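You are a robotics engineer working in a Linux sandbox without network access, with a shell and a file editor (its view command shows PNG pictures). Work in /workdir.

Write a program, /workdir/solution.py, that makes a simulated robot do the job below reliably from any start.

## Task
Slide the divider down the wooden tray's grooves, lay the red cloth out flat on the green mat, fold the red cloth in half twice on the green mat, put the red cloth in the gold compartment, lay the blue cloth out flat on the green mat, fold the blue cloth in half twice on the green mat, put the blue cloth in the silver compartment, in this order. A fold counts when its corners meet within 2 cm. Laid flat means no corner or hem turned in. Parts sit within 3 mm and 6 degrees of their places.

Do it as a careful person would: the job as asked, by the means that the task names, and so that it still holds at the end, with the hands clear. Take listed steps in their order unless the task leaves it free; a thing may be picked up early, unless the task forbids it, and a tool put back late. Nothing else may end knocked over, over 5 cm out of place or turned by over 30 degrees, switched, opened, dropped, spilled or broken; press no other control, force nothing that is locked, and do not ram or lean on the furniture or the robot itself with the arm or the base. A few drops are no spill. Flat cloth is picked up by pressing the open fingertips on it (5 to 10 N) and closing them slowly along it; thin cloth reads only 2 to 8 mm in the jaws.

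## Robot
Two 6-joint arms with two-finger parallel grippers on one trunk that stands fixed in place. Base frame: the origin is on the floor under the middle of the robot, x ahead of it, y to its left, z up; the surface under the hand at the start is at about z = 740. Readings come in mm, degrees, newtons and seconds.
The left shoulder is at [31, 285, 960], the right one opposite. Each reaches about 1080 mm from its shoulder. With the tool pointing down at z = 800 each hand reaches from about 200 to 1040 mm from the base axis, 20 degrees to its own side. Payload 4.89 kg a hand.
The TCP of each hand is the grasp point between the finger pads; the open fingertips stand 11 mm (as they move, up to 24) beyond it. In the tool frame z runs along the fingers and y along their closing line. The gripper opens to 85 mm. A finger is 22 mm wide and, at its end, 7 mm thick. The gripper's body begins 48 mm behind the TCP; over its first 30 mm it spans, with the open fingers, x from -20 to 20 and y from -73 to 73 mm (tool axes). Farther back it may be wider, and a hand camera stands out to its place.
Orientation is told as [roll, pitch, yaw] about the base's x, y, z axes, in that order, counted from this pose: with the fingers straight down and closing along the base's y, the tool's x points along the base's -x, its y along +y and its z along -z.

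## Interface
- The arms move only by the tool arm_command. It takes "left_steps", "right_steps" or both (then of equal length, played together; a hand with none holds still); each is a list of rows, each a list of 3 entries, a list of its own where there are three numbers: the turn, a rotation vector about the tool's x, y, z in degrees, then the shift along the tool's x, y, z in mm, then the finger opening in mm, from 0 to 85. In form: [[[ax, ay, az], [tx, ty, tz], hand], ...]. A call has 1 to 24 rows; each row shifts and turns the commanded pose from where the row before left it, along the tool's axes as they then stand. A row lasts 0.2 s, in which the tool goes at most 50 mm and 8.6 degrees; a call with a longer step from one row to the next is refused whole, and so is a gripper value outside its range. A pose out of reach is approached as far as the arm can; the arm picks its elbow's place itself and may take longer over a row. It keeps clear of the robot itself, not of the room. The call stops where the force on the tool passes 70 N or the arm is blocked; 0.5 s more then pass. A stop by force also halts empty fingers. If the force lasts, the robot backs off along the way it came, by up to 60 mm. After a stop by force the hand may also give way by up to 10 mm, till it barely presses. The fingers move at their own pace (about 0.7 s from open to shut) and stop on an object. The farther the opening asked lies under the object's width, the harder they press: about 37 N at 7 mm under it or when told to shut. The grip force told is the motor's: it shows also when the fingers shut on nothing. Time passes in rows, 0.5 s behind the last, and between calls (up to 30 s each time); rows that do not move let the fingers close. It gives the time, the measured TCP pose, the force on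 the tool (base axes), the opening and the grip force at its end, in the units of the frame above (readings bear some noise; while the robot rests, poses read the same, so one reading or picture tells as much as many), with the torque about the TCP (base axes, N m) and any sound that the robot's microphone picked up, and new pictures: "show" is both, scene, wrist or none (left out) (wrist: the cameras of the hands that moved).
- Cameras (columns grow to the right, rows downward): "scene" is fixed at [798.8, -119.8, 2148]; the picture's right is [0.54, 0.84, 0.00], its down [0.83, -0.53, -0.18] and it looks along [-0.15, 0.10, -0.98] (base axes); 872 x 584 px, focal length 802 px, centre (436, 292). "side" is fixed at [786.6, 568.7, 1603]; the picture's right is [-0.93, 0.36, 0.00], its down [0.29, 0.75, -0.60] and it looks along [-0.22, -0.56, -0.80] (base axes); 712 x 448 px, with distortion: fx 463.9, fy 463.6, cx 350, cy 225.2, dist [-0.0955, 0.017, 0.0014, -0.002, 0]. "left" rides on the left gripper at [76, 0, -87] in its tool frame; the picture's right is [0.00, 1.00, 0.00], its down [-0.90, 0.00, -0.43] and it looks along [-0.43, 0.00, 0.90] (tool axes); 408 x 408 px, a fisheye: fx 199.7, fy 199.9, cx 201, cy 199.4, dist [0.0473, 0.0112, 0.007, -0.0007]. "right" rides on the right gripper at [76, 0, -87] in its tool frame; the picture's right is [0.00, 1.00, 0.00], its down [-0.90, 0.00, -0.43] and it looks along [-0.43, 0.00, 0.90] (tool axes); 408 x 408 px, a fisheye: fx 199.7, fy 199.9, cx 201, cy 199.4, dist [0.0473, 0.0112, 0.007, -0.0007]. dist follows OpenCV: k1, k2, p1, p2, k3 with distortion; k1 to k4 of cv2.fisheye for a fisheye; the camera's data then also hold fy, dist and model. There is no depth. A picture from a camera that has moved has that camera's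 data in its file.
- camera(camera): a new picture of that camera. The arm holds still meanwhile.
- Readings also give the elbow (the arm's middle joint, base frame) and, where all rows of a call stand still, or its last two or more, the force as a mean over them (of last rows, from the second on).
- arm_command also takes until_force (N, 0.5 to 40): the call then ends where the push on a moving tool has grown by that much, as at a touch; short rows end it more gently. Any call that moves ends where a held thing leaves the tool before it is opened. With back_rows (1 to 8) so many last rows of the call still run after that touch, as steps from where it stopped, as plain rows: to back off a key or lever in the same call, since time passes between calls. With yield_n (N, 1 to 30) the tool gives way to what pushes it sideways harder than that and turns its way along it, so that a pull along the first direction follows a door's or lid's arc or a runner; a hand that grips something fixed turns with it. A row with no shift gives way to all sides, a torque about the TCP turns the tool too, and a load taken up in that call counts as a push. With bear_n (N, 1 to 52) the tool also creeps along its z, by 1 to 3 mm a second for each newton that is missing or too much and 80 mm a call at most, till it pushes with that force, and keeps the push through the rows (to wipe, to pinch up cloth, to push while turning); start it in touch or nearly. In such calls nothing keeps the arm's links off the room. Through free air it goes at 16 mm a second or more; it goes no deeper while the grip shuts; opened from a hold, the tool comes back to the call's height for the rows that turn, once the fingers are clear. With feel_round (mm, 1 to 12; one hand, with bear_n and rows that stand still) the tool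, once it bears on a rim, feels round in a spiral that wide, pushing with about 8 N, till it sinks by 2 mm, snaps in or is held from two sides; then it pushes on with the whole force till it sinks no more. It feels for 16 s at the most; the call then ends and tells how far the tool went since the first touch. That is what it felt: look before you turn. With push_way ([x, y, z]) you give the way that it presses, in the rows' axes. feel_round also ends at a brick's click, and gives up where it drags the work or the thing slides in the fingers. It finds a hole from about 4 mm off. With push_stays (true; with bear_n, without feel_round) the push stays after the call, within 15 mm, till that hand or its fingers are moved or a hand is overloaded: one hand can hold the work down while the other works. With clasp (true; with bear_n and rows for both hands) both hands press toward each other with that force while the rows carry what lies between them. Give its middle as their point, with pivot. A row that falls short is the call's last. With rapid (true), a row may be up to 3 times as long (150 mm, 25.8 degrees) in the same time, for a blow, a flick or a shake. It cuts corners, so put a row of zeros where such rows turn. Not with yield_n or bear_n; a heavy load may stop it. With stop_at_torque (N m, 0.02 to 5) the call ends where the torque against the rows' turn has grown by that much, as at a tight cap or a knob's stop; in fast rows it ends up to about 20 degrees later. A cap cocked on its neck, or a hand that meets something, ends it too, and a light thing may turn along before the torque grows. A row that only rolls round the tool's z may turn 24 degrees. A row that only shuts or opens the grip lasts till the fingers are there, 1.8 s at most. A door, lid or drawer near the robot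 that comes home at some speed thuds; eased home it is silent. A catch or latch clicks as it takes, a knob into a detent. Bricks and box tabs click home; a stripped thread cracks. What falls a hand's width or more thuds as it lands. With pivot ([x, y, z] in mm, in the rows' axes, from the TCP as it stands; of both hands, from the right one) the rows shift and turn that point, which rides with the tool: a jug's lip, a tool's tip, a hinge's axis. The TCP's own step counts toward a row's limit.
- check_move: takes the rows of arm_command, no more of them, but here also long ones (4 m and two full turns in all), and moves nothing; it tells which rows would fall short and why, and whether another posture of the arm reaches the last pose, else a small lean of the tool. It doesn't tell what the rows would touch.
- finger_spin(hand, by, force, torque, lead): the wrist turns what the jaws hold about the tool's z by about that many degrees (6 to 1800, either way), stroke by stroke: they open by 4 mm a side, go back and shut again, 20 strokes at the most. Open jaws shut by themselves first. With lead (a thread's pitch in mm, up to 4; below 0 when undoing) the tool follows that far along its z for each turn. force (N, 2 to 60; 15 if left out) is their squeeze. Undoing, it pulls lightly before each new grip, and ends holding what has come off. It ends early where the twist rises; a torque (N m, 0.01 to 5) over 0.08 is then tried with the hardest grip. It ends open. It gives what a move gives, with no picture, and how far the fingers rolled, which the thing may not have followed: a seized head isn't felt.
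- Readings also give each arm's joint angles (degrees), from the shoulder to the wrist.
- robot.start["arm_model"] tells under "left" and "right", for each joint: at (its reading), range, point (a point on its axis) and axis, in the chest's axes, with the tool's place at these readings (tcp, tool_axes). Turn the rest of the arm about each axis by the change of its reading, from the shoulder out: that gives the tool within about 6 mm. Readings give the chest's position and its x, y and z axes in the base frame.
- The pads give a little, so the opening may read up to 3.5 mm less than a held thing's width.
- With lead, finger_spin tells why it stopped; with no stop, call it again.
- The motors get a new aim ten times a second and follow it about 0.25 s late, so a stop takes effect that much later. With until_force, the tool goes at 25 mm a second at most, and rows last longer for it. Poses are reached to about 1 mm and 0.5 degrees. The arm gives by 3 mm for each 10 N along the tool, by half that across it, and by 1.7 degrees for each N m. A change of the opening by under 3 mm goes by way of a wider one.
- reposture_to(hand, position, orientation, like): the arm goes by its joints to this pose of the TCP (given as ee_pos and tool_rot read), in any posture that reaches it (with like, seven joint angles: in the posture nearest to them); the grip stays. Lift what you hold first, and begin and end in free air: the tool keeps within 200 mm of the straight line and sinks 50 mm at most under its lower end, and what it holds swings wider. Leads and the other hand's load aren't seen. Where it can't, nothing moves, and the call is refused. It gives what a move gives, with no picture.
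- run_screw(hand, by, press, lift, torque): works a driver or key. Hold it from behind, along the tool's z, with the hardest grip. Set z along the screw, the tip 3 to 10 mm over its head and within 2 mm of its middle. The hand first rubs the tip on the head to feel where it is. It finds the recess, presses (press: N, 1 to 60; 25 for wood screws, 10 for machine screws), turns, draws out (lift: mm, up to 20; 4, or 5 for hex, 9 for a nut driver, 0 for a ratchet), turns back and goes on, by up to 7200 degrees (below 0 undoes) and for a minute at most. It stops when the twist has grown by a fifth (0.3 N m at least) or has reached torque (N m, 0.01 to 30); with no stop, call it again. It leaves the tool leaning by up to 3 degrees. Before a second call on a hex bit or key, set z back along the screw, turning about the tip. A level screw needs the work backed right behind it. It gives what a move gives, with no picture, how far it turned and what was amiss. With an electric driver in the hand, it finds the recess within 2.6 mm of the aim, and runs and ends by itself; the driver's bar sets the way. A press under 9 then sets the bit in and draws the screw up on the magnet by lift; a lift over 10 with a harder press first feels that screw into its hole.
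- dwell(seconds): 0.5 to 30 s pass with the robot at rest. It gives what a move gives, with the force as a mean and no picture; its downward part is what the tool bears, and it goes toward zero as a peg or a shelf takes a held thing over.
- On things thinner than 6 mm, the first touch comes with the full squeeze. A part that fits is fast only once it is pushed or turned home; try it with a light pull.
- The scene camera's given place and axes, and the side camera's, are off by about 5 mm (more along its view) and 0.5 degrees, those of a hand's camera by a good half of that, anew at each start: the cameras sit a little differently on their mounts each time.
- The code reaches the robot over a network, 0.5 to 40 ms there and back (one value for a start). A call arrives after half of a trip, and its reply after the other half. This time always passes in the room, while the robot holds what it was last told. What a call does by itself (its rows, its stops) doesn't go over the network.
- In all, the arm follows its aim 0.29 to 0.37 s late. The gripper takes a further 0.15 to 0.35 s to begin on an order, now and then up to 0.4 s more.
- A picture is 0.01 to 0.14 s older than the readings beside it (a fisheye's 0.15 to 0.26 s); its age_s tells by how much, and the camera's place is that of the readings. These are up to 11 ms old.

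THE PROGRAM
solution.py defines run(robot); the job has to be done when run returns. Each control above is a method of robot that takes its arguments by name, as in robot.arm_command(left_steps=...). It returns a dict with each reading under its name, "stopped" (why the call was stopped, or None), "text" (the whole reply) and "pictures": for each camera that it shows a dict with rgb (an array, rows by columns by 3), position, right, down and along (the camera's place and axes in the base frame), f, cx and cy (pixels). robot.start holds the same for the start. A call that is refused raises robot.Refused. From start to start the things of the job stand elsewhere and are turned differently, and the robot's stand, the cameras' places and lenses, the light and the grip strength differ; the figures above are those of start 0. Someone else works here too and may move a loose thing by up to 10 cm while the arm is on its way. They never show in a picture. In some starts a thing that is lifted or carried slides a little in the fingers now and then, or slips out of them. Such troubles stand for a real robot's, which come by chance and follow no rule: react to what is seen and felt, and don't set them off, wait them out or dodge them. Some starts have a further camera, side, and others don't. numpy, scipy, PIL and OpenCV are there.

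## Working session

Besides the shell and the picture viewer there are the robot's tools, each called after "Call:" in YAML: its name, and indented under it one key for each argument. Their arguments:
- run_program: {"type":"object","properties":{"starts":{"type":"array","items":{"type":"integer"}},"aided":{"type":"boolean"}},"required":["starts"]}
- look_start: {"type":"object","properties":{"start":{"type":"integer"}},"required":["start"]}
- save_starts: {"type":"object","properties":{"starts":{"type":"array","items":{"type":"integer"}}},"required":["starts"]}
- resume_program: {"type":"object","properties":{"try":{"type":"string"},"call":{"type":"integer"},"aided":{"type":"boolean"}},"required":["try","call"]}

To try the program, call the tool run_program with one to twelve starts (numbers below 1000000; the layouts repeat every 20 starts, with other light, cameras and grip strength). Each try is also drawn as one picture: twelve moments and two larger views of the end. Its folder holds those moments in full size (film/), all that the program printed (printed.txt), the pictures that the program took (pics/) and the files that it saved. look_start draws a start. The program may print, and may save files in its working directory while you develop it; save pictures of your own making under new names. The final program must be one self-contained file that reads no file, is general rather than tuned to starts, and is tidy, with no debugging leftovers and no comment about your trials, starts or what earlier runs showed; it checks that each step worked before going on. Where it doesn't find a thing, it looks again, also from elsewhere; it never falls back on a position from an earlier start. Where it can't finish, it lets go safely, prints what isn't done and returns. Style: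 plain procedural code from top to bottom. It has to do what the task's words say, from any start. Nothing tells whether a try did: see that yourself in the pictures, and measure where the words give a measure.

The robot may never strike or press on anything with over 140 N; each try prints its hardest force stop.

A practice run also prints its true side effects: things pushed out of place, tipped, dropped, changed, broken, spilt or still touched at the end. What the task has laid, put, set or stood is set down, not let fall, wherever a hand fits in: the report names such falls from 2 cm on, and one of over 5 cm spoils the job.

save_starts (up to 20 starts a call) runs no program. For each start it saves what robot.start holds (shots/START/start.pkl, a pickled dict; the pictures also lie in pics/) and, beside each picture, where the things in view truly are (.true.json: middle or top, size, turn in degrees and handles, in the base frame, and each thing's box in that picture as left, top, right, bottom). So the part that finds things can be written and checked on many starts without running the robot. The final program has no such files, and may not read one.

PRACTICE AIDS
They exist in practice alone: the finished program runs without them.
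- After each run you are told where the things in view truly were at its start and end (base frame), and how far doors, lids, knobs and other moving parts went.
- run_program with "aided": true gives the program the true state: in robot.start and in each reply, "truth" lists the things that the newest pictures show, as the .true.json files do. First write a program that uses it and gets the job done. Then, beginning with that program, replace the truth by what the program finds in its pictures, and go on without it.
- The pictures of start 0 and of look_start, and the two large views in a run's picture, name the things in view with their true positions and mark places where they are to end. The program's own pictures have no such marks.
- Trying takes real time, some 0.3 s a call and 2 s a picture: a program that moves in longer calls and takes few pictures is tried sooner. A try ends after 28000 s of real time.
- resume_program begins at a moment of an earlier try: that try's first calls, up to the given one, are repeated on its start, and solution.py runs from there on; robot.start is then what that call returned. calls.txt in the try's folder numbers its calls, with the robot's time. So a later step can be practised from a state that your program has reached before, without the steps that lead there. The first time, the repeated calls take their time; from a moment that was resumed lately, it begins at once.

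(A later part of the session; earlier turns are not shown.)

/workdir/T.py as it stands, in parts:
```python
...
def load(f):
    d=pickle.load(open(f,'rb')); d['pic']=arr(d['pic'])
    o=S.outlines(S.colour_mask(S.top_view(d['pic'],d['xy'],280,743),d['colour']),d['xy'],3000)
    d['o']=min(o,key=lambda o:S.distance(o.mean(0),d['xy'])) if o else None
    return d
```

```bash
cd /workdir; cat src/b_cloth.py
```

```text
# ---------------------------------------------------------------- seeing cloth

CLOTH = 254.0                   # side of a cloth
PINCH = 28.0                    # opening from which a ridge is gathered


def colour_mask(view, colour):
    r, g, b = cv2.split(cv2.GaussianBlur(view, (0, 0), 0.8))
    total = r + g + b + 25
    if colour == 'red':
        return (r - np.maximum(g, b)) / total > 0.13
    return ((b - g) / total > 0.035) & ((b - r) / total > 0.11)


def outlines(mask, middle, least):
    """Outlines of the patches in a top view, anticlockwise in steps of 1 mm."""
    mask = cv2.morphologyEx(mask.astype(np.uint8), cv2.MORPH_OPEN, np.ones((3, 3), np.uint8))
    found = []
    for contour in cv2.findContours(mask, cv2.RETR_EXTERNAL, cv2.CHAIN_APPROX_NONE)[0]:
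        if cv2.contourArea(contour) < least:
            continue
        points = contour[:, 0, ::-1] - len(mask) // 2 + np.asarray(middle, float)
        points = gaussian_filter1d(points if area(points) > 0 else points[::-1], 1.2, axis=0, mode='wrap')
        points = np.vstack([points, points[:1]])
        run = np.r_[0, np.cumsum(np.linalg.norm(np.diff(points, axis=0), axis=1))]
        steps = np.arange(0, run[-1])
        found.append(np.c_[np.interp(steps, run, points[:, 0]), np.interp(steps, run, points[:, 1])])
    return found


def look_at_cloth(colour, xy, height=195.0, hand='right', tag=''):
    """The outline of the cloth round xy, or None."""
    move({hand: [(at(xy + [70, 0], state['z'] + height), down(0), 85)], other(hand): [parked(other(hand))]}, rest=2)
    picture = snap(hand)
    found = outlines(colour_mask(top_view(picture, xy, 280, state['z'] + 2), colour), xy, 3000)
    outline = min(found, key=lambda o: distance(o.mean(0), xy), default=None)
    keep(picture, xy, colour, outline, tag)  #dbg
    return outline


def straight_run(outline, start, sign):
    """Index of the point up to which the outline runs straight on from a corner."""
    count = len(outline)
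    length = 12
    while length < min(300, count // 2):
        part = outline[(start + sign * np.arange(3, length + 4)) % count]
        if np.abs((part - part[0]) @ across(unit(part[-1] - part[0]))).max() > 2.5 + 0.025 * length:
            break
        length += 4
    part = outline[(start + sign * np.arange(3, length)) % count]
    aside = across(unit(part[max(5, len(part) - 25)] - part[0]))
    reach = (part - part[0]) @ unit(part[-1] - part[0]) - 3 * np.abs((part - part[0]) @ aside)
    return (start + sign * (3 + np.argmax(reach))) % count


def find_corners(outline):
    """The outline's corners; the lower the doubt, the more one looks like a corner of the cloth itself."""
    count = len(outline)
    before, after = outline - np.roll(outline, 12, 0), np.roll(outline, -12, 0) - outline
    bend = wrap(angle_of(after.T) - angle_of(before.T))
    corners = []
    for i in range(count):
        if bend[i] < 40 or bend[i] < bend[np.arange(i - 10, i + 11) % count].max():
            continue
        a = fit_line(outline[np.arange(i - 26, i - 3) % count])
        b = fit_line(outline[np.arange(i + 4, i + 27) % count])
        inner = 180 - wrap(angle_of(b[1]) - angle_of(a[1]))
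        tip = crossing(a, b) if 35 < inner < 145 else outline[i]
        blunt = distance(tip, outline[i])
        tip = tip if blunt <= 5 else outline[i]
        ends = [outline[straight_run(outline, i, sign)] for sign in (-1, 1)]
        shortest = min(distance(end, tip) for end in ends)
        doubt = (abs(inner - 90) / 12 + max(0, blunt - 2) / 1.5 + max(0, a[2] + b[2] - 1.2)
                 - min(shortest, 100) / 50)
        corners.append(dict(index=i, tip=tip, ends=ends, ways=[-a[1], b[1]], into=unit(b[1] - a[1]), doubt=doubt))
    return corners


def four_corners(outline):
    """Corners of a roughly four-sided outline, anticlockwise, and how far each side strays from straight."""
    middle, way, _, _ = bounding_box(outline)
    ends = [np.argmax((outline - middle) @ turned(way, 45 + 90 * k)) for k in range(4)]
    sides = [np.roll(outline, -a, 0)[:(b - a) % len(outline) + 1] for a, b in zip(ends, ends[1:] + ends[:1])]
    if min(len(side) for side in sides) < 50:
        return outline[ends], np.full(4, 99.0)
    lines = [fit_line(side[6:-6]) for side in sides]
    corners = np.array([crossing(lines[k - 1], lines[k]) for k in range(4)])
    return corners, np.array([line[2] for line in lines])


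def side_middles(corners):
    return (corners + np.roll(corners, -1, 0)) / 2


def flaws(outline):
    """By how many mm each hem of a spread cloth is wavy or turned in, and by how many it is out of square."""
    corners, strays = four_corners(outline)
    middles = side_middles(corners)
    short = np.maximum(0, CLOTH - 3 - np.linalg.norm(middles - np.roll(middles, 2, 0), axis=1))
    blunt = np.array([max(0, np.linalg.norm(outline - corner, axis=1).min() - 3) for corner in corners])
    askew = abs(distance(corners[0], corners[2]) - distance(corners[1], corners[3]))
    log('FLAWS', 'width', np.linalg.norm(middles - np.roll(middles, 2, 0), axis=1)[:2], 'stray', strays, 'blunt', blunt + 3, 'askew', askew)  #dbg
    return np.maximum(strays, np.maximum(blunt, np.roll(blunt, -1))) + short, askew


# ---------------------------------------------------------------- handling cloth

def tip_pose(xy, height, axes, opening):
    """Waypoint with the fingertips this high over the surface."""
    return at(xy, state['z'] + height) - axes[:, 2] * TIP, axes, opening


def tip_of(hand):
    return (place_of(hand) + axes_of(hand)[:, 2] * TIP)[:2]


def shifted(hand, xy=(0, 0), z=0.0, opening=None):
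    return place_of(hand) + at(xy, z), None, opening


def bear(hands, force):
    return move({h: [(None, None, None)] * 2 for h in hands}, bear_n=force)


def touch(spots, opening, force):
    """Sets the fingertips down on spots, given as {hand: (xy, axes)}, and presses."""
    move({h: [tip_pose(xy - axes[:2, 2] * 60, 110, axes, opening)] for h, (xy, axes) in spots.items()})
    move({h: [tip_pose(xy, height, axes, opening) for height in (45, 14, 6)] for h, (xy, axes) in spots.items()})
    bear(spots, force)


def lift_off(hands):
    move({h: [shifted(h, z=15), shifted(h, z=100)] for h in hands})


def holds(hands):
    return all(opening_of(h) > 0.8 for h in hands)


def pinch(spots, opening, force=7, pinned=None):
    """Gathers a ridge of cloth between the fingers. With pinned, the finger on that side stays where it is."""
    touch(spots, opening, force)
    stages = np.linspace(opening, 0, int(opening // 5) + 1)[1:]
    ways = {h: [] for h in spots}
    for h, way in ways.items():
        for stage in stages:
            if pinned:
                way.append(shifted(h, pinned[h] * (opening - stage) / 2))
            way.append((None, None, stage))
        way.append((None, None, 0))
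    move(ways, bear_n=force)
    if any(opening_of(h) > 3.2 and state['reply'][h + '_gripper_force'] < 20 for h in spots):
        bear(spots, 3)
    log('PINCH', [opening_of(h) for h in spots])  #dbg
    if holds(spots):
        return True
    state['missed'] += [spots[h][0] for h in spots if not holds([h])]
    move({h: [(None, None, stage) for stage in (opening / 2, opening)] for h in spots}, bear_n=3)
    lift_off(spots)
    return False


def iron_out(outward, opening, pull=0.0):
    """Lets go of a ridge by smoothing it down toward the hem, then draws the cloth on by pull."""
    bear(outward, 4)
    ways = {h: [shifted(h, way * stage / 2, opening=stage) for stage in np.linspace(0, opening, 7)[1:]]
            + [shifted(h, way * (opening / 2 + pull))] for h, way in outward.items()}
    move(ways, step=7, rest=1, bear_n=4)
    lift_off(outward)


def misses_near(xy):
    return sum(distance(xy, spot) < 40 for spot in state['missed'])


def shake_out(hand, corner):
    """Hangs the cloth from one corner, shakes it and draws it out across the mat."""
    misses = misses_near(corner['tip'])
    xy = corner['tip'] + corner['into'] * (24 + 10 * min(misses, 3))
    yaw = wrap(angle_of(corner['into']) + 90 * (1 + misses % 2), 180, -30 * SIDE[hand])
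    opening = PINCH + 4 + 8 * min(misses, 3)
    move({hand: [tip_pose(xy, 140, down(yaw), opening)], other(hand): [parked(other(hand))]})
    if not pinch({hand: (xy, down(yaw))}, opening):
        return
    way = unit([1, SIDE[hand]])
    turn = wrap(angle_of(-way) - angle_of(corner['into']))
    if abs(yaw + turn + 30 * SIDE[hand]) > 130:
        turn -= 180 * np.sign(turn)
    start, end = state['mat'] - way * 205, state['mat'] + way * 160
    axes = down(yaw + turn)
    move({hand: [tip_pose(xy, 140, down(yaw), 0), tip_pose(xy, 260, down(yaw), 0),
                 tip_pose((xy + start) / 2, 370, down(yaw + turn / 2), 0), tip_pose(start, 370, axes, 0)]})
    move({hand: [shifted(hand, z=40), shifted(hand, z=-30)] * 2 + [shifted(hand)]}, step=150, rapid=True)
    move({hand: [tip_pose(start + way * 40, 320, axes, 0), tip_pose(end - way * 30, 26, axes, 0),
                 tip_pose(end, 8, axes, 0)]}, step=40)
    iron_out({hand: way * 0}, opening + 6)
    state['missed'] = []


def left_first(a, b):
    return (a, b) if a[1] > b[1] else (b, a)


def side_by_side(a, b, leans=None):
    """Spots for both hands, closing across the line from b to a and leaning apart where they are close."""
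    along = unit(a - b)
    if leans is None:
        leans = [np.clip((135 - distance(a, b)) / 4, 0, 18)] * 2
    turn = angle_of(along) - 90
    return {h: (xy, tilted(across(along), lean * SIDE[h]) @ down(turn - 90 * SIDE[h]))
            for h, xy, lean in zip(HANDS, (a, b), leans)}, turn


def carry(spots, stations, **options):
    """Moves both hands as a pair. A station is: middle, height, turn of the pair, span, tilt."""
    first_turn = angle_of(spots['left'][0] - spots['right'][0]) - 90
    ways = {h: [] for h in HANDS}
    for middle, height, turn, span, tilt in stations:
        along = heading(90 + turn)
        for h in HANDS:
            axes = tilted(along, tilt) @ yawed(turn - first_turn) @ spots[h][1]
            ways[h].append(tip_pose(middle + SIDE[h] * along * span / 2, height, axes, None))
    return move(ways, **options)


def best_hem(outline, corners):
    """The most promising piece of hem for two hands: its ends, the way into the cloth, and whether it is whole."""
    best, best_score = None, -np.inf
    for corner in corners:
        for k in (0, 1):
            ends = [(corner['ends'][k], None)]
            ends += [(c['tip'], c) for c in corners if c is not corner and c['doubt'] < 2.5
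                     and (c['index'] - corner['index']) * (2 * k - 1) % len(outline) < 1.2 * CLOTH]
            for end, second in ends:
                length = distance(end, corner['tip'])
                if corner['doubt'] > 1.5 or not 105 < length < 1.05 * CLOTH:
                    continue
                along = unit(end - corner['tip'])
                turn = abs(wrap(angle_of(along) - 90, 180))
                if along @ corner['ways'][k] < 0.8 or (second and -along @ second['ways'][1 - k] < 0.8):
                    continue
                if turn > 70 and length < 200:
                    continue
                whole = second is not None and length > 0.85 * CLOTH
                score = (length / 60 - corner['doubt'] + 3 * whole - max(0, turn - 60) / 30
                         + (0.5 - second['doubt'] if second else 0)
                         - 4 * (misses_near(end) + misses_near(corner['tip'])))
                if score > max(best_score, 0):
                    inward = across(along) * (2 * k - 1)
                    best, best_score = (corner['tip'], end if second else end - along * 6, inward, whole), score
    return best


def lay_by_hem(a, b, inward, whole):
    """Hangs the cloth from a hem with both hands and draws it down onto the mat. Returns the way it was drawn."""
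    a, b = left_first(a, b)
    along = unit(a - b)
    inset = inward * (8 + PINCH / 2)
    spots, turn = side_by_side(a + inset - along * 14, b + inset + along * 14)
    if not pinch(spots, PINCH):
        return None
    middle, span = (a + b) / 2 + inset, distance(a, b) - 29
    way = -turned(inward, -turn)
    hang = CLOTH - PINCH - 8
    end = state['mat'] + way * (CLOTH / 2 - PINCH - 8)
    start = end - way * (hang + 85)
    top = hang + (25 if whole else 75)
    carry(spots, [(middle, 40, turn, span, 0), (middle, 110, turn, span, 0),
                  ((middle + start) / 2, top, turn / 2, span, 0), (start, top, 0, span, 0)], rest=2)
    if distance(a, b) < CLOTH - 8:
        carry(spots, [(start, top, 0, span + 40, 0)], until_force=3)
        span = distance(tip_of('left'), tip_of('right')) - 4
    carry(spots, [(start, hang + 18, 0, span, 0), (start + way * 45, hang - 5, 0, span, 0),
                  (end - way * 20, 45, 0, span, 0), (end + way * 8, 24, 0, span, 0)], step=35, rest=1)
    carry(spots, [(end - way * 8, 6, 0, span, 0)], step=10)
    iron_out({h: way for h in HANDS}, PINCH, 26)
    state['missed'] = []
    return way


def smooth(a, b, inward, length):
    """Presses on two corners and draws the cloth along the mat, which rolls out the hem behind."""
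    a, b = left_first(a, b)
    along = unit(a - b)
    spots, _ = side_by_side(a + inward * 9 - along * 11, b + inward * 9 + along * 11)
    touch(spots, 4, 5)
    move({h: [shifted(h, -inward * length + along * SIDE[h] * 1.5)] for h in HANDS}, step=8, rest=1, bear_n=5)
    lift_off(HANDS)


def lay_flat(colour):
    """Works the cloth that lies on the mat until it is flat; returns its outline, or None."""
    drawn = None
    for attempt in range(7):
        outline = look_at_cloth(colour, state['mat'], tag='it%d' % attempt)
        if outline is None:
            return None
        hems, askew = flaws(outline)
        if hems.max() < 5 + attempt / 2 and askew < 18:
            return outline
        if drawn is not None and area(outline) > 0.85 * CLOTH**2:
            corners, _ = four_corners(outline)
            k = np.argmin(side_middles(corners) @ drawn)
            if four_corners(outline)[1][[k - 1, k, k - 3]].max() < 8:
                a, b = corners[k], corners[(k + 1) % 4]
                log('SMOOTH')  #dbg
                smooth(a, b, across(unit(b - a)), 45)
                drawn = None
                continue
        corners = find_corners(outline)
        hem = best_hem(outline, corners)
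        log('HEM', hem)  #dbg
        if hem:
            drawn = lay_by_hem(*hem)
        else:
            corner = min(corners, key=lambda c: c['doubt'] - distance(c['tip'], outline.mean(0)) / 60 + 2 * misses_near(c['tip']))
            shake_out('left' if corner['tip'][1] > state['mat'][1] else 'right', corner)
            drawn = None
    return None


def fold_over(spots, turn, opening, force, new_turn, tilt=-38):
    """Lifts the cloth by the line between the hands so that both halves hang, and lays it down toward the robot."""
    if not pinch(spots, opening, force):
        return False
    film(HANDS, 'pinched')  #dbg
    a, b = spots['left'][0], spots['right'][0]
    middle, span = (a + b) / 2, distance(a, b) - 1
    way = -heading(new_turn)
    hang = (CLOTH - opening) / 2
    end = state['mat'] + way * (CLOTH / 4 - opening / 2)
    start = end - way * (hang + 65)
    top = hang + 20
    carry(spots, [(middle, 40, turn, span, 0), (middle, top, turn, span, 0), (start, top, new_turn, span, 0)],
          step=35, rest=1)
    film(HANDS, 'hung')  #dbg
    carry(spots, [(start + way * 35, hang - 3, new_turn, span, tilt * 0.2), (end - way * 30, 25, new_turn, span, tilt * 0.9),
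                  (end, 11, new_turn, span, tilt)], step=25, rest=1)
    move({h: [(None, None, 14), (None, None, 14), shifted(h, way * 22, 8), shifted(h, way * 45, 40),
              shifted(h, way * 45, 110)] for h in HANDS})
    return True


def fold_once(outline, stagger):
    corners, _ = four_corners(outline)
    middles = side_middles(corners)
    k = np.argmax(middles[:, 1])
    a, b = middles[k], middles[k - 2]
    along = unit(a - b)
    shift = -across(along) * stagger / 2
    spots, turn = side_by_side(a - along * 14 + shift, b + along * 14 + shift)
    return fold_over(spots, turn, PINCH, 7, 45)


def fold_again(outline, hem, spine, slide, opening, force):
    corners, _ = four_corners(outline)
    middles = side_middles(corners)
    k = np.argmax(middles @ heading(45))
    middle, along = (middles[k] + middles[k - 2]) / 2, unit(middles[k] - middles[k - 2])
    band = outline[np.abs((outline - middle) @ across(along)) < opening / 2 + 7]
    reach = (band - middle) @ along
    a = middle + along * (np.median(reach[reach > 0]) - hem[1] - HALF_FINGER)
    b = middle + along * (np.median(reach[reach < 0]) + spine[1] + HALF_FINGER)
    spots, turn = side_by_side(a, b, (hem[0], spine[0]))
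    if slide:
        xy, axes = spots['left']
        move({'left': [tip_pose(xy, 130, axes, opening)], 'right': [tip_pose(b - along * 100, 130, spots['right'][1], opening)]})
        touch({'left': (xy - along * 8, axes)}, opening, 4)
        move({'left': [shifted('left', -along * slide)]}, step=5, rest=1, bear_n=4)
        move({'left': [shifted('left', z=10), shifted('left', along * 20, 60)]})
    return fold_over(spots, turn, opening, force, 0)


def stow(outline, goal, bite, opening, offset):
    corners, _ = four_corners(outline)
    middles = side_middles(corners)
    k = np.argmin(middles[:, 0])
    inward = across(unit(corners[(k + 1) % 4] - corners[k]))
    depth = distance(middles[k], middles[k - 2])
    xy = middles[k] + inward * (bite + opening / 2) - across(inward) * offset
    yaw = wrap(angle_of(inward) + 90, 180, -90)
    move({'left': [tip_pose(xy, 140, down(yaw), opening)], 'right': [parked('right')]})
    if not pinch({'left': (xy, down(yaw))}, opening, 8, {'left': inward}):
        return False
    film(['left'], 'pinched')  #dbg
    xy = tip_of('left')
    turn = -angle_of(inward)
    way = np.array([-1.0, 0.0])
    axes = down(yaw + turn)
    hang = depth - bite - opening
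    goal = goal + across(way) * offset
    end = goal + way * (depth / 2 - bite - opening - 4)
    start = goal - way * 66
    move({'left': [tip_pose(xy + inward * 15, 40, down(yaw), 0), tip_pose(xy + inward * 55, hang + 20, down(yaw), 0),
                   tip_pose(xy + inward * 55, hang + 75, down(yaw), 0), tip_pose(start, hang + 75, axes, 0)]}, step=35, rest=2)
    film(['left'], 'hung')  #dbg
    move({'left': [tip_pose(start, hang + 20, axes, 0), tip_pose(start + way * 15, hang + 2, axes, 0),
                   tip_pose(end - way * 10, 28, axes, 0), tip_pose(end, 14, axes, 0)]}, step=20)
    iron_out({'left': way}, opening)
    return True
```

```bash
cd /workdir; cat src/dbg.py src/e9.py build.sh mock.py vm.py pl.py T.py mont.py
```

```text
IDS = {(530.2, 182.0): 0, (530.0, 182.6): 1, (558.9, 203.3): 2, (680.9, 247.4): 3, (683.3, 234.6): 4, (526.0, 194.1): 5, (579.3, 181.5): 6, (397.5, 591.0): 7, (559.1, 234.7): 8, (583.7, 130.8): 9, (514.0, 223.3): 10, (542.5, 141.5): 11}  #dbg
def which(robot):  #dbg
    p = robot.start['left_ee_pos']  #dbg
    return IDS[min(IDS, key=lambda k: abs(k[0] - p[0]) + abs(k[1] - p[1]))]  #dbg
def truth(name):  #dbg
    return next((t for t in state['truth'] if t['name'] == name), None)  #dbg
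def keep(picture, xy, colour, outline, tag, marks=()):  #dbg
    n = state['n'] = state.get('n', 0) + 1  #dbg
    t = truth(colour + ' cloth')  #dbg
    pickle.dump(dict(pic=picture, xy=xy, colour=colour, truth=t, tag=tag), open('v%02d.pkl' % n, 'wb'))  #dbg
    im = top_view(picture, xy, 280, state['z'] + 2)[:, :, ::-1].astype(np.uint8).copy()  #dbg
    for q in marks:  #dbg
        cv2.circle(im, tuple(int(v) for v in (q - xy + 280)[::-1]), 6, (0, 255, 255), 1)  #dbg
    cv2.putText(im, '%s %s' % (tag, '%.0f' % (t['top_z'] - 741) if t else ''), (100, 92), 0, 1.0, (0, 255, 255), 2)  #dbg
    cv2.imwrite('v%02d.png' % n, im)  #dbg
    log('LOOK', n, tag, *(['area', area(outline), 'box', np.array(bounding_box(outline)[2:]), 'mid', bounding_box(outline)[0]] if outline is not None else []), *(['top', t['top_z']] if t else []))  #dbg
def film(hands, tag):  #dbg
    for h in hands:  #dbg
        pic = snap(h)  #dbg
        im = cv2.resize(pic['rgb'][140:270, 136:266, ::-1], (200, 200), interpolation=cv2.INTER_CUBIC)  #dbg
        im = (255 * (im / 255.0) ** 0.7).astype(np.uint8)  #dbg
        cv2.putText(im, '%s %s %.1f' % (h[0], tag, opening_of(h)), (2, 12), 0, 0.45, (0, 255, 255), 1)  #dbg
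        n = state['c'] = state.get('c', 0) + 1  #dbg
        cv2.imwrite('c%02d_%s_%s.png' % (n, tag, h), im)  #dbg
def run(robot):
    begin(robot)
    state.update(mat=np.array([614.0, 15.0]), z=741.0)
    k = which(robot)
    colour = 'red' if k % 4 == 0 else 'blue'
    stagger, hem, spine, slide = [(12, (0, -11), (10, 1), 0), (12, (8, 2), (8, -2), 0), (6, (8, 0), (8, 1), 0), (4, (8, 2), (8, 1), 15), (12, (0, 0), (16, 1), 0), (10, (0, -11), (0, -9), 0)][k % 6]
    bite, g, offset = [(-3, 32, 0), (-3, 40, 0), (-3, 32, 35)][(k // 2) % 3]
    log('VARIANT', colour, stagger, hem, spine, slide, bite, g, offset)
    try:
        xy = np.array(truth(colour + ' cloth')['centre'][:2])
        for h in HANDS:
            calibrate(h)
        outline = None
        for attempt in range(3):
            pile = look_at_cloth(colour, xy, 140, tag='pile')
            if pile is None:
                break
            shake_out('right', min(find_corners(pile), key=lambda c: c['doubt'] + 2 * misses_near(c['tip'])))
            if not state['missed']:
                outline = lay_flat(colour)
                break
        if outline is not None:
            fold_once(outline, stagger)
            outline = look_at_cloth(colour, state['mat'], tag='fold1')
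            flaws(outline)
            fold_again(outline, hem, spine, slide, 28 if k < 6 else 36, 8)
            outline = look_at_cloth(colour, state['mat'], 140, tag='fold2')
            flaws(outline)
            goal = np.array([527.0 if colour == 'red' else 701.0, 330])
            stow(outline, goal, bite, g, offset)
            look_at_cloth(colour, goal, 140, 'left', tag='stowed')
    except Exception:
        log(traceback.format_exc())
#!/bin/bash
cd /workdir/src && cat a_base.py dbg.py "$@" > ../solution.py && python3 -m py_compile ../solution.py && echo built
"""Kinematic stand-in: catches coding errors only. usage: mock.py start pkl..."""
import sys,os,pickle,json,glob,numpy as np,inspect,importlib.util,shutil
from scipy.spatial.transform import Rotation as Rot
F=np.diag([-1.,1,-1])
class Refused(Exception): pass
class Robot:
    Refused=Refused
    def __init__(s,k,files):
        s.start=pickle.load(open(f'/workdir/shots/{k}/start.pkl','rb')); s.files=files; s.t=0
        j=json.load(open(glob.glob(f'/workdir/shots/{k}/pics/*scene.true.json')[0]))
        s.start['truth']=j if isinstance(j,list) else j.get('things',j)
        s.p={h:np.array(s.start[h+'_ee_pos']) for h in('left','right')}; s.R={h:F.copy() for h in s.p}; s.g={h:85. for h in s.p}; s.last=s.start['pictures']['left']
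    def reply(s):
        r=dict(clock=s.t,stopped=None,text='',pictures={})
        for h in s.p:
            r.update({h+'_ee_pos':s.p[h].tolist(),h+'_tool_rot':Rot.from_matrix(s.R[h]@F).as_euler('xyz',degrees=True).tolist(),h+'_opening':max(s.g[h],1.8),h+'_gripper_force':40.,h+'_wrist_force':[0,0,0],h+'_moment':[0,0,0]})
        return r
    def arm_command(s,left_steps=None,right_steps=None,**kw):
        assert not(left_steps and right_steps) or len(left_steps)==len(right_steps)
        for h,rows in(('left',left_steps),('right',right_steps)):
            assert rows is None or 0<len(rows)<=24
            for w,t,g in rows or []:
                k=3 if kw.get('rapid') else 1
                assert np.linalg.norm(w)<=8.6*k and np.linalg.norm(t)<=50*k and 0<=g<=85,(w,t,g)
                json.dumps([w,t,g,kw])
                s.p[h]=s.p[h]+s.R[h]@t; s.R[h]=s.R[h]@Rot.from_rotvec(np.radians(w)).as_matrix(); s.g[h]=g
                if s.p[h][2]<755: print('LOW',h,s.p[h])
        s.t+=.2*len(left_steps or right_steps)+.5
        return s.reply()
    def check_move(s,**kw): return dict(text='all rows can be reached',stopped=None)
    def dwell(s,seconds): return s.reply()
    def camera(s,camera):
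        names=[f.function for f in inspect.stack()[:6]]
        if camera in('scene','side'): return dict(pictures={camera:s.start['pictures'][camera]},text='',stopped=None)
        if any(n.startswith('look_at_cloth') for n in names) and s.files: s.last=pickle.load(open(s.files.pop(0),'rb'))['pic']
        return dict(pictures={camera:dict(s.last)},text='',stopped=None)
files=[os.path.abspath(f) for f in sys.argv[2:]]
shutil.rmtree('/tmp/mock',ignore_errors=True); os.makedirs('/tmp/mock'); os.chdir('/tmp/mock')
spec=importlib.util.spec_from_file_location('sol','/workdir/solution.py'); m=importlib.util.module_from_spec(spec); spec.loader.exec_module(m)
m.run(Robot(int(sys.argv[1]),files))
if os.path.exists('log.txt'): print(''.join(l[:170].rstrip()+'\n' for l in open('log.txt') if ' move ' not in l))
import sys,glob,cv2,numpy as np
# vm.py run size lo hi [starts]: one row of top views per start
run,size=sys.argv[1],int(sys.argv[2]); lo=int(sys.argv[3]) if len(sys.argv)>3 else 0; hi=int(sys.argv[4]) if len(sys.argv)>4 else 99
only=[int(x) for x in sys.argv[5].split(',')] if len(sys.argv)>5 else None
rows=[]
for d in sorted(glob.glob(f'runs/{run}'),key=lambda d:int(d.split('start')[1].split('_')[0])):
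    if only and int(d.split('start')[1].split('_')[0]) not in only: continue
    ims=[cv2.resize(cv2.imread(f)[65:-85,75:-75],(size,size),interpolation=cv2.INTER_AREA) for f in sorted(glob.glob(d+'/v*.png'))[lo:hi]]
    if ims:
        cv2.putText(ims[0],d.split('start')[1],(2,size-6),0,0.6,(0,255,255),2); rows.append(np.hstack(ims))
W=max(r.shape[1] for r in rows)
cv2.imwrite('pics/a.png',np.vstack([cv2.copyMakeBorder(r,0,0,0,W-r.shape[1],0) for r in rows]))
import glob,re,sys
for f in sorted(glob.glob(f'runs/{sys.argv[1]}/log.txt'),key=lambda d:int(d.split('start')[1].split('/')[0].split('_')[0])):
    out=[]
    for l in open(f):
        if 'MOUNT' in l and len(sys.argv)>2: out.append('M'+l.split(None,3)[3].strip())
        if 'LOOK' in l: out.append('|'+l.split()[3])
        if 'PINCH' in l: out.append(l.split('PINCH')[1].strip().replace(' ',''))
        if 'SMOOTH' in l: out.append('S')
        if 'left the tool' in l: out.append('SLIP')
        elif 'out of reach' in l: out.append('REACH')
        elif 'EXTRA' in l and 'stopped' in l and 'grown' not in l and 'touch' not in l: out.append('STOP:'+l.split('EXTRA')[1][10:70].strip())
        if 'Traceback' in l: out.append('CRASH')
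    print(f.split('start')[1].split('/')[0],' '.join(out))
import pickle,glob,numpy as np,cv2
import solution as S
S.state.update(z=741.0,reply={'clock':0},missed=[],mat=np.array([614.,15.]),mount={})
S.log=lambda *a: print(*[np.round(x,1).tolist() if isinstance(x,(np.ndarray,float,np.floating)) else x for x in a])
def arr(p): return {a:(np.array(b,float) if a in('position','right','down','along') else b) for a,b in p.items()}
def load(f):
    d=pickle.load(open(f,'rb')); d['pic']=arr(d['pic'])
    o=S.outlines(S.colour_mask(S.top_view(d['pic'],d['xy'],280,743),d['colour']),d['xy'],3000)
    d['o']=min(o,key=lambda o:S.distance(o.mean(0),d['xy'])) if o else None
    return d
import sys,cv2,numpy as np,glob,os
# usage: mont.py out cols size files...
out,cols,size=sys.argv[1],int(sys.argv[2]),int(sys.argv[3])
ims=[]
for f in sys.argv[4:]:
    im=cv2.imread(f); h,w=im.shape[:2]; s=size/max(h,w)
    im=cv2.resize(im,None,fx=s,fy=s,interpolation=cv2.INTER_CUBIC if s>1 else cv2.INTER_AREA)
    cv2.putText(im,os.path.basename(f)[:-4],(4,14),0,0.5,(0,255,255),1)
    ims.append(im)
H=max(i.shape[0] for i in ims);W=max(i.shape[1] for i in ims)
ims=[cv2.copyMakeBorder(i,0,H-i.shape[0],0,W-i.shape[1],0) for i in ims]
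while len(ims)%cols: ims.append(ims[0]*0)
cv2.imwrite(out,np.vstack([np.hstack(ims[i:i+cols]) for i in range(0,len(ims),cols)]))
```

View /workdir/start0/pics/000_scene.png

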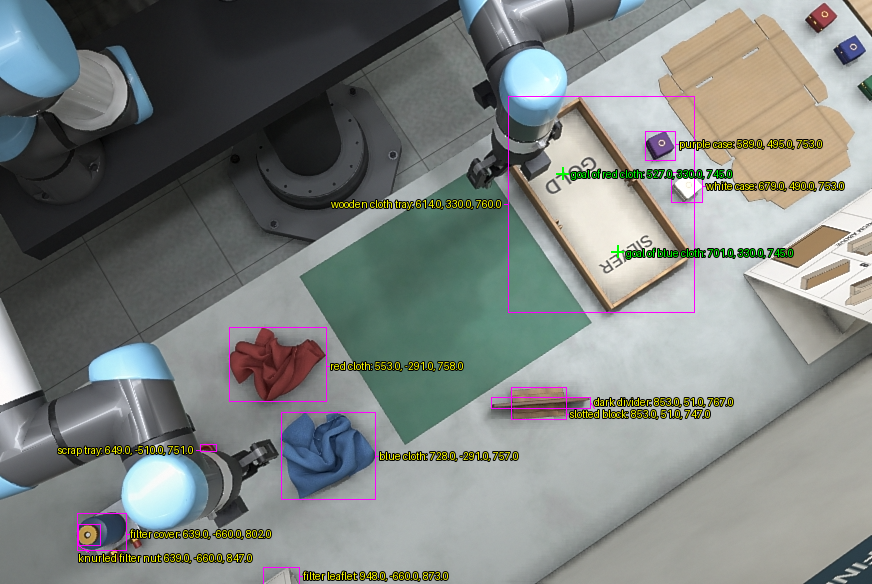

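```bash
cd /workdir; python3 vm.py '010_*' 130 0 12; cat shots/0/pics/*scene.true.json | python3 -c "
import json,sys
j=json.load(sys.stdin)
j=j if isinstance(j,list) else j.get('things',j)
for t in j: print(json.dumps(t)[:420])
"; cat dev/ik.py; nproc
```

```text
{"name": "dark divider", "centre": [853.0, 51.0, 767.0], "size": [163.0, 5.0, 46.0], "yaw": -119.0, "tilt": 0, "foot_top_z": [744.0, 790.0], "box": [491, 397, 590, 408]}
{"name": "red cloth", "centre": [553.0, -291.0, 758.0], "corners": [[482.0, -280.0, 743.0], [496.0, -355.0, 747.0], [602.0, -334.0, 760.0], [584.0, -213.0, 741.0]], "top_z": 800.0, "box": [229, 327, 326, 401]}
{"name": "green mat", "top": [614.0, 15.0, 741.0], "size": [390.0, 350.0], "yaw": -90.0}
{"name": "gold compartment", "top": [527.0, 330.0, 745.0], "size": [162.0, 160.0], "yaw": -90.0}
{"name": "blue cloth", "centre": [728.0, -291.0, 757.0], "corners": [[659.0, -343.0, 753.0], [768.0, -377.0, 744.0], [782.0, -239.0, 744.0], [681.0, -249.0, 755.0]], "top_z": 794.0, "box": [281, 412, 375, 499]}
{"name": "silver compartment", "top": [701.0, 330.0, 745.0], "size": [162.0, 160.0], "yaw": -90.0}
{"name": "wooden cloth tray", "centre": [614.0, 330.0, 760.0], "size": [176.0, 348.0, 40.0], "yaw": -90.0, "tilt": 0, "foot_top_z": [740.0, 780.0], "box": [508, 96, 694, 312]}
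{"name": "scrap tray", "centre": [649.0, -510.0, 751.0], "size": [110.0, 90.0, 22.0], "yaw": -90.0, "tilt": 0, "foot_top_z": [740.0, 762.0], "box": [200, 444, 216, 451]}
{"name": "knurled filter nut", "centre": [639.0, -660.0, 847.0], "size": [30.0, 30.0, 16.0], "yaw": -90.0, "tilt": 0, "foot_top_z": [839.0, 855.0], "box": [78, 524, 100, 545]}
{"name": "filter cover", "centre": [639.0, -660.0, 802.0], "size": [50.0, 50.0, 74.0], "yaw": -90.0, "tilt": 0, "foot_top_z": [765.0, 839.0], "box": [77, 513, 126, 550]}
{"name": "clogged cartridge", "centre": [534.0, -560.0, 763.0], "size": [32.0, 32.0, 46.0], "yaw": -90.0, "tilt": 0, "foot_top_z": [740.0, 786.0]}
{"name": "purple case", "centre": [589.0, 495.0, 753.0], "size": [37.0, 37.0, 26.0], "yaw": -97.0, "tilt": 0, "foot_top_z": [740.0, 766.0], "box": [645, 131, 675, 160]}
{"name": "white case", "centre": [679.0, 490.0, 753.0], "size": [37.0, 37.0, 26.0], "yaw": -85.0, "tilt": 0, "foot_top_z": [740.0, 766.0], "box": [671, 172, 702, 202]}
{"name": "filter leaflet", "centre": [948.0, -660.0, 873.0], "size": [420.0, 193.0, 265.0], "yaw": -90.0, "tilt": 0, "foot_top_z": [740.0, 1005.0], "box": [263, 567, 299, 584]}
{"name": "slotted block", "centre": [853.0, 51.0, 747.0], "size": [90.0, 50.0, 14.0], "yaw": -119.0, "tilt": 0, "foot_top_z": [740.0, 754.0], "box": [511, 387, 566, 419]}
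from lib1 import *
from scipy.optimize import least_squares
ST=pickle.load(open('/workdir/shots/0/start.pkl','rb'))
def fk(h,q):
    m=ST['arm_model'][h]; T=np.eye(4)
    for a,p,ax,x in zip(m['at'],m['point'],m['axis'],q):
        M=np.eye(4); M[:3,:3]=Rot.from_rotvec(np.radians(x-a)*np.array(ax)).as_matrix(); M[:3,3]=p-M[:3,:3]@p; T=T@M
    return T[:3,:3]@m['tcp']+T[:3,3]+[0,0,960],T[:3,:3]@np.array(m['tool_axes']).T
def ik(h,p,R,q0=None):
    q0=np.array(ST['arm_model'][h]['at'] if q0 is None else q0,float)
    p0,Ra=fk(h,q0); w=Rot.from_matrix(R@Ra.T).as_rotvec()
    for f in (.25,.5,.75,1):
        pt=p0+(np.array(p)-p0)*f; Rt=Rot.from_rotvec(w*f).as_matrix()@Ra
        def res(q):
            a,B=fk(h,q); return np.r_[a-pt,200*Rot.from_matrix(B.T@Rt).as_rotvec(),q[2]]
        r=least_squares(res,q0); q0=r.x
    return q0,np.linalg.norm(r.fun)
2
```

View /workdir/pics/a.png

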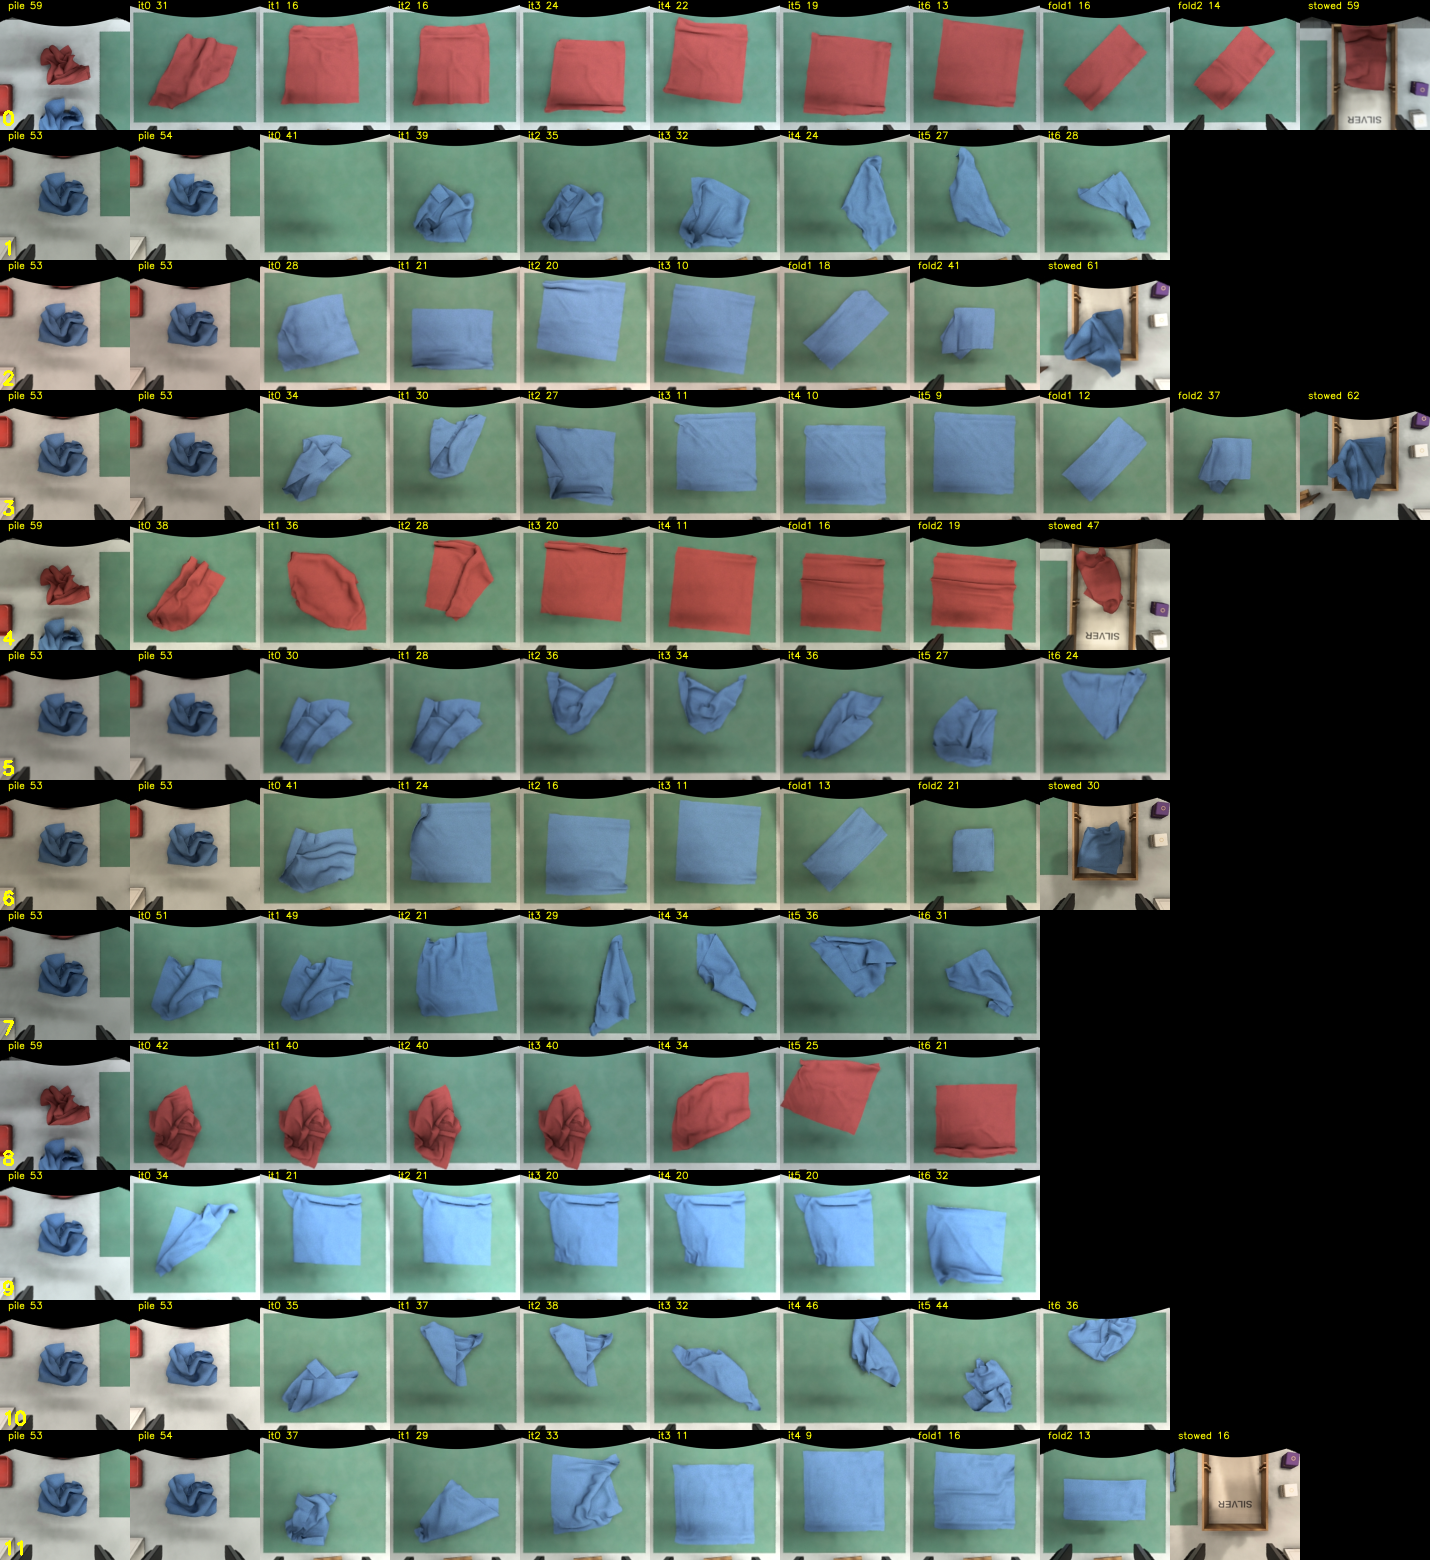

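```bash
cd /workdir; python3 pl.py '010_*'; grep -h -B3 -A3 'left the tool' runs/010_start1/log.txt runs/010_start7/log.txt runs/010_start10/log.txt | cut -c1-330 | head -70; ls runs/010_start1; cat runs/010_start1/printed.txt | head
```

```text
0 |pile [1.6] |it0 [1.2,1.4] STOP:n row 1 (left hand): the force on the tool changed by as muc |it1 [2.1,0.1] |it2 [2.2,1.9] STOP:n row 1 (left hand): the force on the tool changed by as muc |it3 [1.4,1.5] STOP:n row 1 (left hand): the force on the tool changed by as muc |it4 [1.9,2.2] |it5 S |it6 [2.0,1.5] |fold1 [1.7,0.0] |fold2 [2.9] |stowed
1 |pile [0.0] |pile [5.2] SLIP |it0 [6.1] |it1 [6.3,5.5] SLIP |it2 [1.7,2.4] STOP:n row 1 (left hand): the force on the tool changed by as muc |it3 [2.5,8.0] SLIP |it4 [1.4] |it5 [5.2] |it6 [6.1]
2 |pile [0.0] |pile [2.9] |it0 [1.5,4.5] STOP:n row 1 (right hand): the force on the tool changed by as mu |it1 [2.0,2.0] |it2 S |it3 [1.7,2.4] |fold1 [1.9,4.3] |fold2 [2.0] |stowed
3 |pile [0.1] |pile [1.8] |it0 [1.6,1.5] |it1 [1.2,1.5] STOP:n row 1 (right hand): the force on the tool changed by as mu |it2 [2.2,1.5] |it3 [1.6,2.0] |it4 S |it5 [1.6,1.6] |fold1 [1.8,1.7] |fold2 [5.6] |stowed
4 |pile [1.8] |it0 [1.6] |it1 [1.8,1.9] STOP:n row 1 (left hand): the force on the tool changed by as muc |it2 [0.9,2.0] |it3 S |it4 [0.1,7.0] |fold1 [1.5,0.0] |fold2 [2.1] |stowed
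5 |pile [0.0] |pile [1.7] |it0 [0.7,7.6] |it1 [1.1,3.3] |it2 [0.0,1.4] |it3 [2.1] |it4 [1.3,2.9] STOP:n row 1 (left hand): the force on the tool changed by as muc |it5 [1.7,1.5] |it6 [1.5,1.5]
6 |pile [0.0] |pile [2.0] |it0 [1.8,1.7] |it1 [1.7,1.7] |it2 S |it3 [1.5,1.6] |fold1 [1.7,1.6] |fold2 [5.2] |stowed
7 |pile [2.0] |it0 [2.1,0.0] |it1 [1.9,1.6] |it2 [1.5,1.2] SLIP |it3 [2.1] |it4 [1.8,2.3] STOP:n row 1 (left hand): the force on the tool changed by as muc |it5 [1.7] |it6 [2.1,1.5]
8 |pile [2.1] |it0 [0.7,1.6] |it1 [0.0,1.7] |it2 [1.6,0.0] |it3 [1.6] |it4 [6.9,1.4] STOP:n row 1 (left hand): the force on the tool changed by as muc |it5 [1.9,2.1] |it6 S
9 |pile [1.4] |it0 [1.8,1.7] |it1 REACH REACH [0.0,0.0] |it2 [1.7,0.1] |it3 [2.0,0.2] |it4 [1.8,0.0] |it5 [2.1,1.4] STOP:n row 1 (left hand): the force on the tool changed by as muc |it6 [1.9,2.1]
10 |pile [0.2] |pile [1.7] |it0 [1.6,1.6] |it1 [0.2] |it2 [1.9] |it3 [0.9] SLIP |it4 [1.4] |it5 [1.8,4.8] |it6 [5.4]
11 |pile [0.0] |pile [2.6] |it0 [2.1] |it1 [1.9,1.3] |it2 [2.1,1.9] |it3 S |it4 [0.2,2.3] |fold1 [1.7,1.9] |fold2 [7.8] SLIP |stowed
  35.9 move 7 real 35 | r e[0, 1, 0] p[758.1, -243.0, 767.6] r[0, 0, -32] f[2, -1, 6] o5.6 g2
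  36.9 move 2 real 6 | r e[0, -1, 0] p[758.0, -243.7, 767.9] r[0, 0, -32] f[1, 1, 5] o5.2 g2
  36.9 PINCH [5.2]
  38.2 move 18 real 5 | r e[286, -399, -275] p[755.2, -239.4, 861.3] r[0, 0, -32] f[-1, -1, 0] o0.0 g17 EXTRA stopped in row 4 (right hand): the held thing left the tool; the commanded pose is now the measured one
  42.0 move 16 real 3 | r e[0, 0, -2] p[469.0, 160.2, 1134.2] r[0, 0, 45] f[0, 0, 0] o0.0 g17
  43.6 move 5 real 3 | r e[0, -1, -1] p[469.3, 158.5, 1134.8] r[0, 0, 45] f[0, -1, 0] o0.0 g17
  47.0 move 14 real 4 | r e[-3, 1, -4] p[724.4, -97.4, 769.8] r[0, 0, 45] f[-1, 1, 1] o0.0 g17
--
  99.8 move 6 real 43 | l e[1, 0, 1] p[587.5, -28.2, 768.7] r[0, -13, -35] f[0, -1, 8] o6.3 g3 | r e[0, 0, 1] p[662.4, -76.5, 768.4] r[0, -14, 145] f[-2, -2, 10] o6.0 g4
 100.8 move 2 real 7 | l e[0, 0, 0] p[587.2, -28.3, 768.8] r[0, -13, -35] f[1, 0, 5] o6.3 g2 | r e[0, 0, 0] p[662.4, -76.4, 768.5] r[0, -14, 145] f[0, 0, 3] o5.5 g3
 100.8 PINCH [6.3, 5.5]
 101.9 move 14 real 6 | l e[-242, -84, -241] p[584.5, -23.1, 817.2] r[0, -14, -35] f[-1, 0, 1] o0.0 g15 | r e[-165, -48, -243] p[660.8, -79.2, 815.0] r[0, -13, 145] f[0, 0, 1] o0.0 g17 EXTRA stopped in row 3 (left hand): the held thing left the tool; the commanded pose is now the measured one
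 105.1 move 13 real 4 | l e[1, -1, -1] p[827.2, 60.5, 1057.6] r[0, -14, -90] f[0, 0, 1] o0.0 g14 | r e[2, 1, -3] p[827.9, -30.3, 1055.8] r[0, -13, 90] f[0, 0, 0] o0.0 g17
 106.5 move 1 real 2 | l e[1, 0, 0] p[827.4, 80.6, 1058.2] r[0, -14, -90] f[0, 0, 0] o0.0 g15 | r e[1, 1, -3] p[827.4, -50.5, 1055.0] r[0, -13, 90] f[1, -1, -1] o0.0 g17
 110.1 move 15 real 4 | l e[0, -2, -5] p[515.5, 77.4, 784.4] r[0, -14, -90] f[0, -1, 1] o0.0 g15 | r e[0, 2, -2] p[515.1, -47.3, 787.4] r[0, -13, 90] f[0, -1, -1] o0.0 g17
--
 163.1 move 6 real 40 | l e[1, 0, 0] p[636.6, 102.2, 767.1] r[0, 0, -110] f[0, 0, 7] o2.5 g21 | r e[0, 0, 1] p[577.3, -53.9, 767.0] r[0, 0, 69] f[0, 2, 8] o8.0 g6
 164.1 move 2 real 6 | l e[0, 0, 0] p[636.2, 102.1, 767.2] r[0, 0, -110] f[1, 0, 3] o2.5 g21 | r e[0, 0, 0] p[577.4, -53.8, 767.0] r[0, 0, 69] f[0, -1, 6] o8.0 g6
 164.1 PINCH [2.5, 8.0]
 165.2 move 13 real 5 | l e[-190, 5, -263] p[636.2, 104.3, 795.8] r[0, 0, -110] f[-1, 0, 0] o2.5 g21 | r e[-251, 14, -262] p[574.9, -55.3, 796.7] r[0, 0, 69] f[0, 1, 1] o0.2 g16 EXTRA stopped in row 3 (right hand): the held thing left the tool; the commanded pose is now the measured one
 168.2 move 12 real 15 | l e[-3, 1, 0] p[822.7, 100.3, 1058.8] r[0, 0, -90] f[0, 0, 0] o2.5 g21 | r e[0, 0, 0] p[825.7, -69.6, 1058.8] r[0, 0, 90] f[0, 0, -1] o0.2 g17
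 169.6 move 1 real 5 | l e[-2, 0, 0] p[823.9, 119.4, 1058.8] r[0, 0, -90] f[0, -1, -1] o2.5 g21 | r e[-2, -1, -1] p[823.5, -90.5, 1058.1] r[0, 0, 90] f[0, 0, 0] o0.2 g16
 173.2 move 15 real 18 | l e[-2, -1, 0] p[512.6, 116.3, 790.2] r[0, 0, -90] f[1, 0, 0] o2.5 g21 | r e[-2, 0, 1] p[513.1, -87.7, 790.7] r[0, 0, 90] f[0, 0, 0] o0.2 g16
--
  91.0 move 2 real 4 | l e[0, 0, -6] p[705.5, 126.6, 766.2] r[0, 0, -171] f[-1, 1, 6] o27.9 g0 | r e[-1, 0, -6] p[483.6, 93.5, 766.5] r[0, 0, 8] f[1, 0, 2] o28.3 g0
  94.2 move 6 real 11 | l e[0, 0, 0] p[705.9, 126.3, 766.7] r[0, 0, -172] f[-2, 0, 9] o1.5 g31 | r e[1, 0, 0] p[484.9, 93.8, 766.7] r[0, 0, 8] f[0, 1, 6] o1.2 g31
  94.2 PINCH [1.5, 1.2]
  97.6 move 15 real 17 | l e[-2, 2, -2] p[824.4, 127.9, 1006.6] r[0, 0, -92] f[-1, -1, 0] o1.5 g31 | r e[-8, 1, -2] p[817.8, -95.2, 1006.8] r[0, 0, 89] f[0, 1, 1] o0.0 g22 EXTRA stopped in row 15 (right hand): the held thing left the tool; the commanded pose is now the measured one
  98.5 move 1 real 3 | l e[0, 0, -1] p[825.5, 126.4, 1008.0] r[0, 0, -90] f[0, 0, -1] o1.5 g30 | r e[0, -1, -1] p[826.1, -96.8, 1008.2] r[0, 0, 90] f[-1, 0, 1] o0.0 g22
 101.9 move 14 real 21 | l e[1, 0, -1] p[515.9, 126.0, 788.6] r[0, 0, -90] f[-1, 0, 0] o1.5 g31 | r e[0, 0, -1] p[515.5, -96.5, 789.3] r[0, 0, 90] f[-1, 0, 0] o0.0 g22
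 103.2 move 3 real 5 | l e[0, 0, -1] p[531.4, 126.0, 771.3] r[0, 0, -90] f[1, 1, 3] o1.5 g31 | r e[0, -1, -1] p[531.2, -96.8, 771.2] r[0, 0, 90] f[0, 1, -1] o0.0 g22
--
 138.7 PINCH [0.9]
 142.2 move 14 real 15 | r e[1, -1, -4] p[469.9, 159.3, 1131.5] r[0, 0, 45] f[0, 0, 0] o0.0 g36
 143.9 move 5 real 8 | r e[-2, -3, 0] p[467.2, 156.7, 1135.7] r[0, 0, 45] f[0, -1, 0] o0.0 g36
 146.0 move 14 real 12 | r e[-154, 151, 201] p[573.5, 53.3, 974.6] r[0, 0, 45] f[0, 0, 1] o0.0 g27 EXTRA stopped in row 8 (right hand): the held thing left the tool; the commanded pose is now the measured one
 148.2 move 8 real 2 | r e[1, 2, 1] p[728.5, -95.9, 775.1] r[0, 0, 45] f[-1, 0, 0] o0.0 g28
 149.3 move 2 real 1 | r e[1, 2, -2] p[728.3, -95.9, 771.5] r[0, 0, 45] f[0, 0, -1] o0.0 g28
 152.2 move 8 real 2 | r e[0, 0, -7] p[728.8, -95.9, 764.1] r[0, 0, 45] f[-2, -1, 5] o37.9 g0
cal_left.pkl
cal_right.pkl
calls.txt
film
film.png
log.txt
pics
printed.txt
solution.py
v01.pkl
v01.png
v02.pkl
v02.png
v03.pkl
v03.png
v04.pkl
v04.png
v05.pkl
v05.png
v06.pkl
v06.png
v07.pkl
v07.png
v08.pkl
v08.png
v09.pkl
v09.png
```

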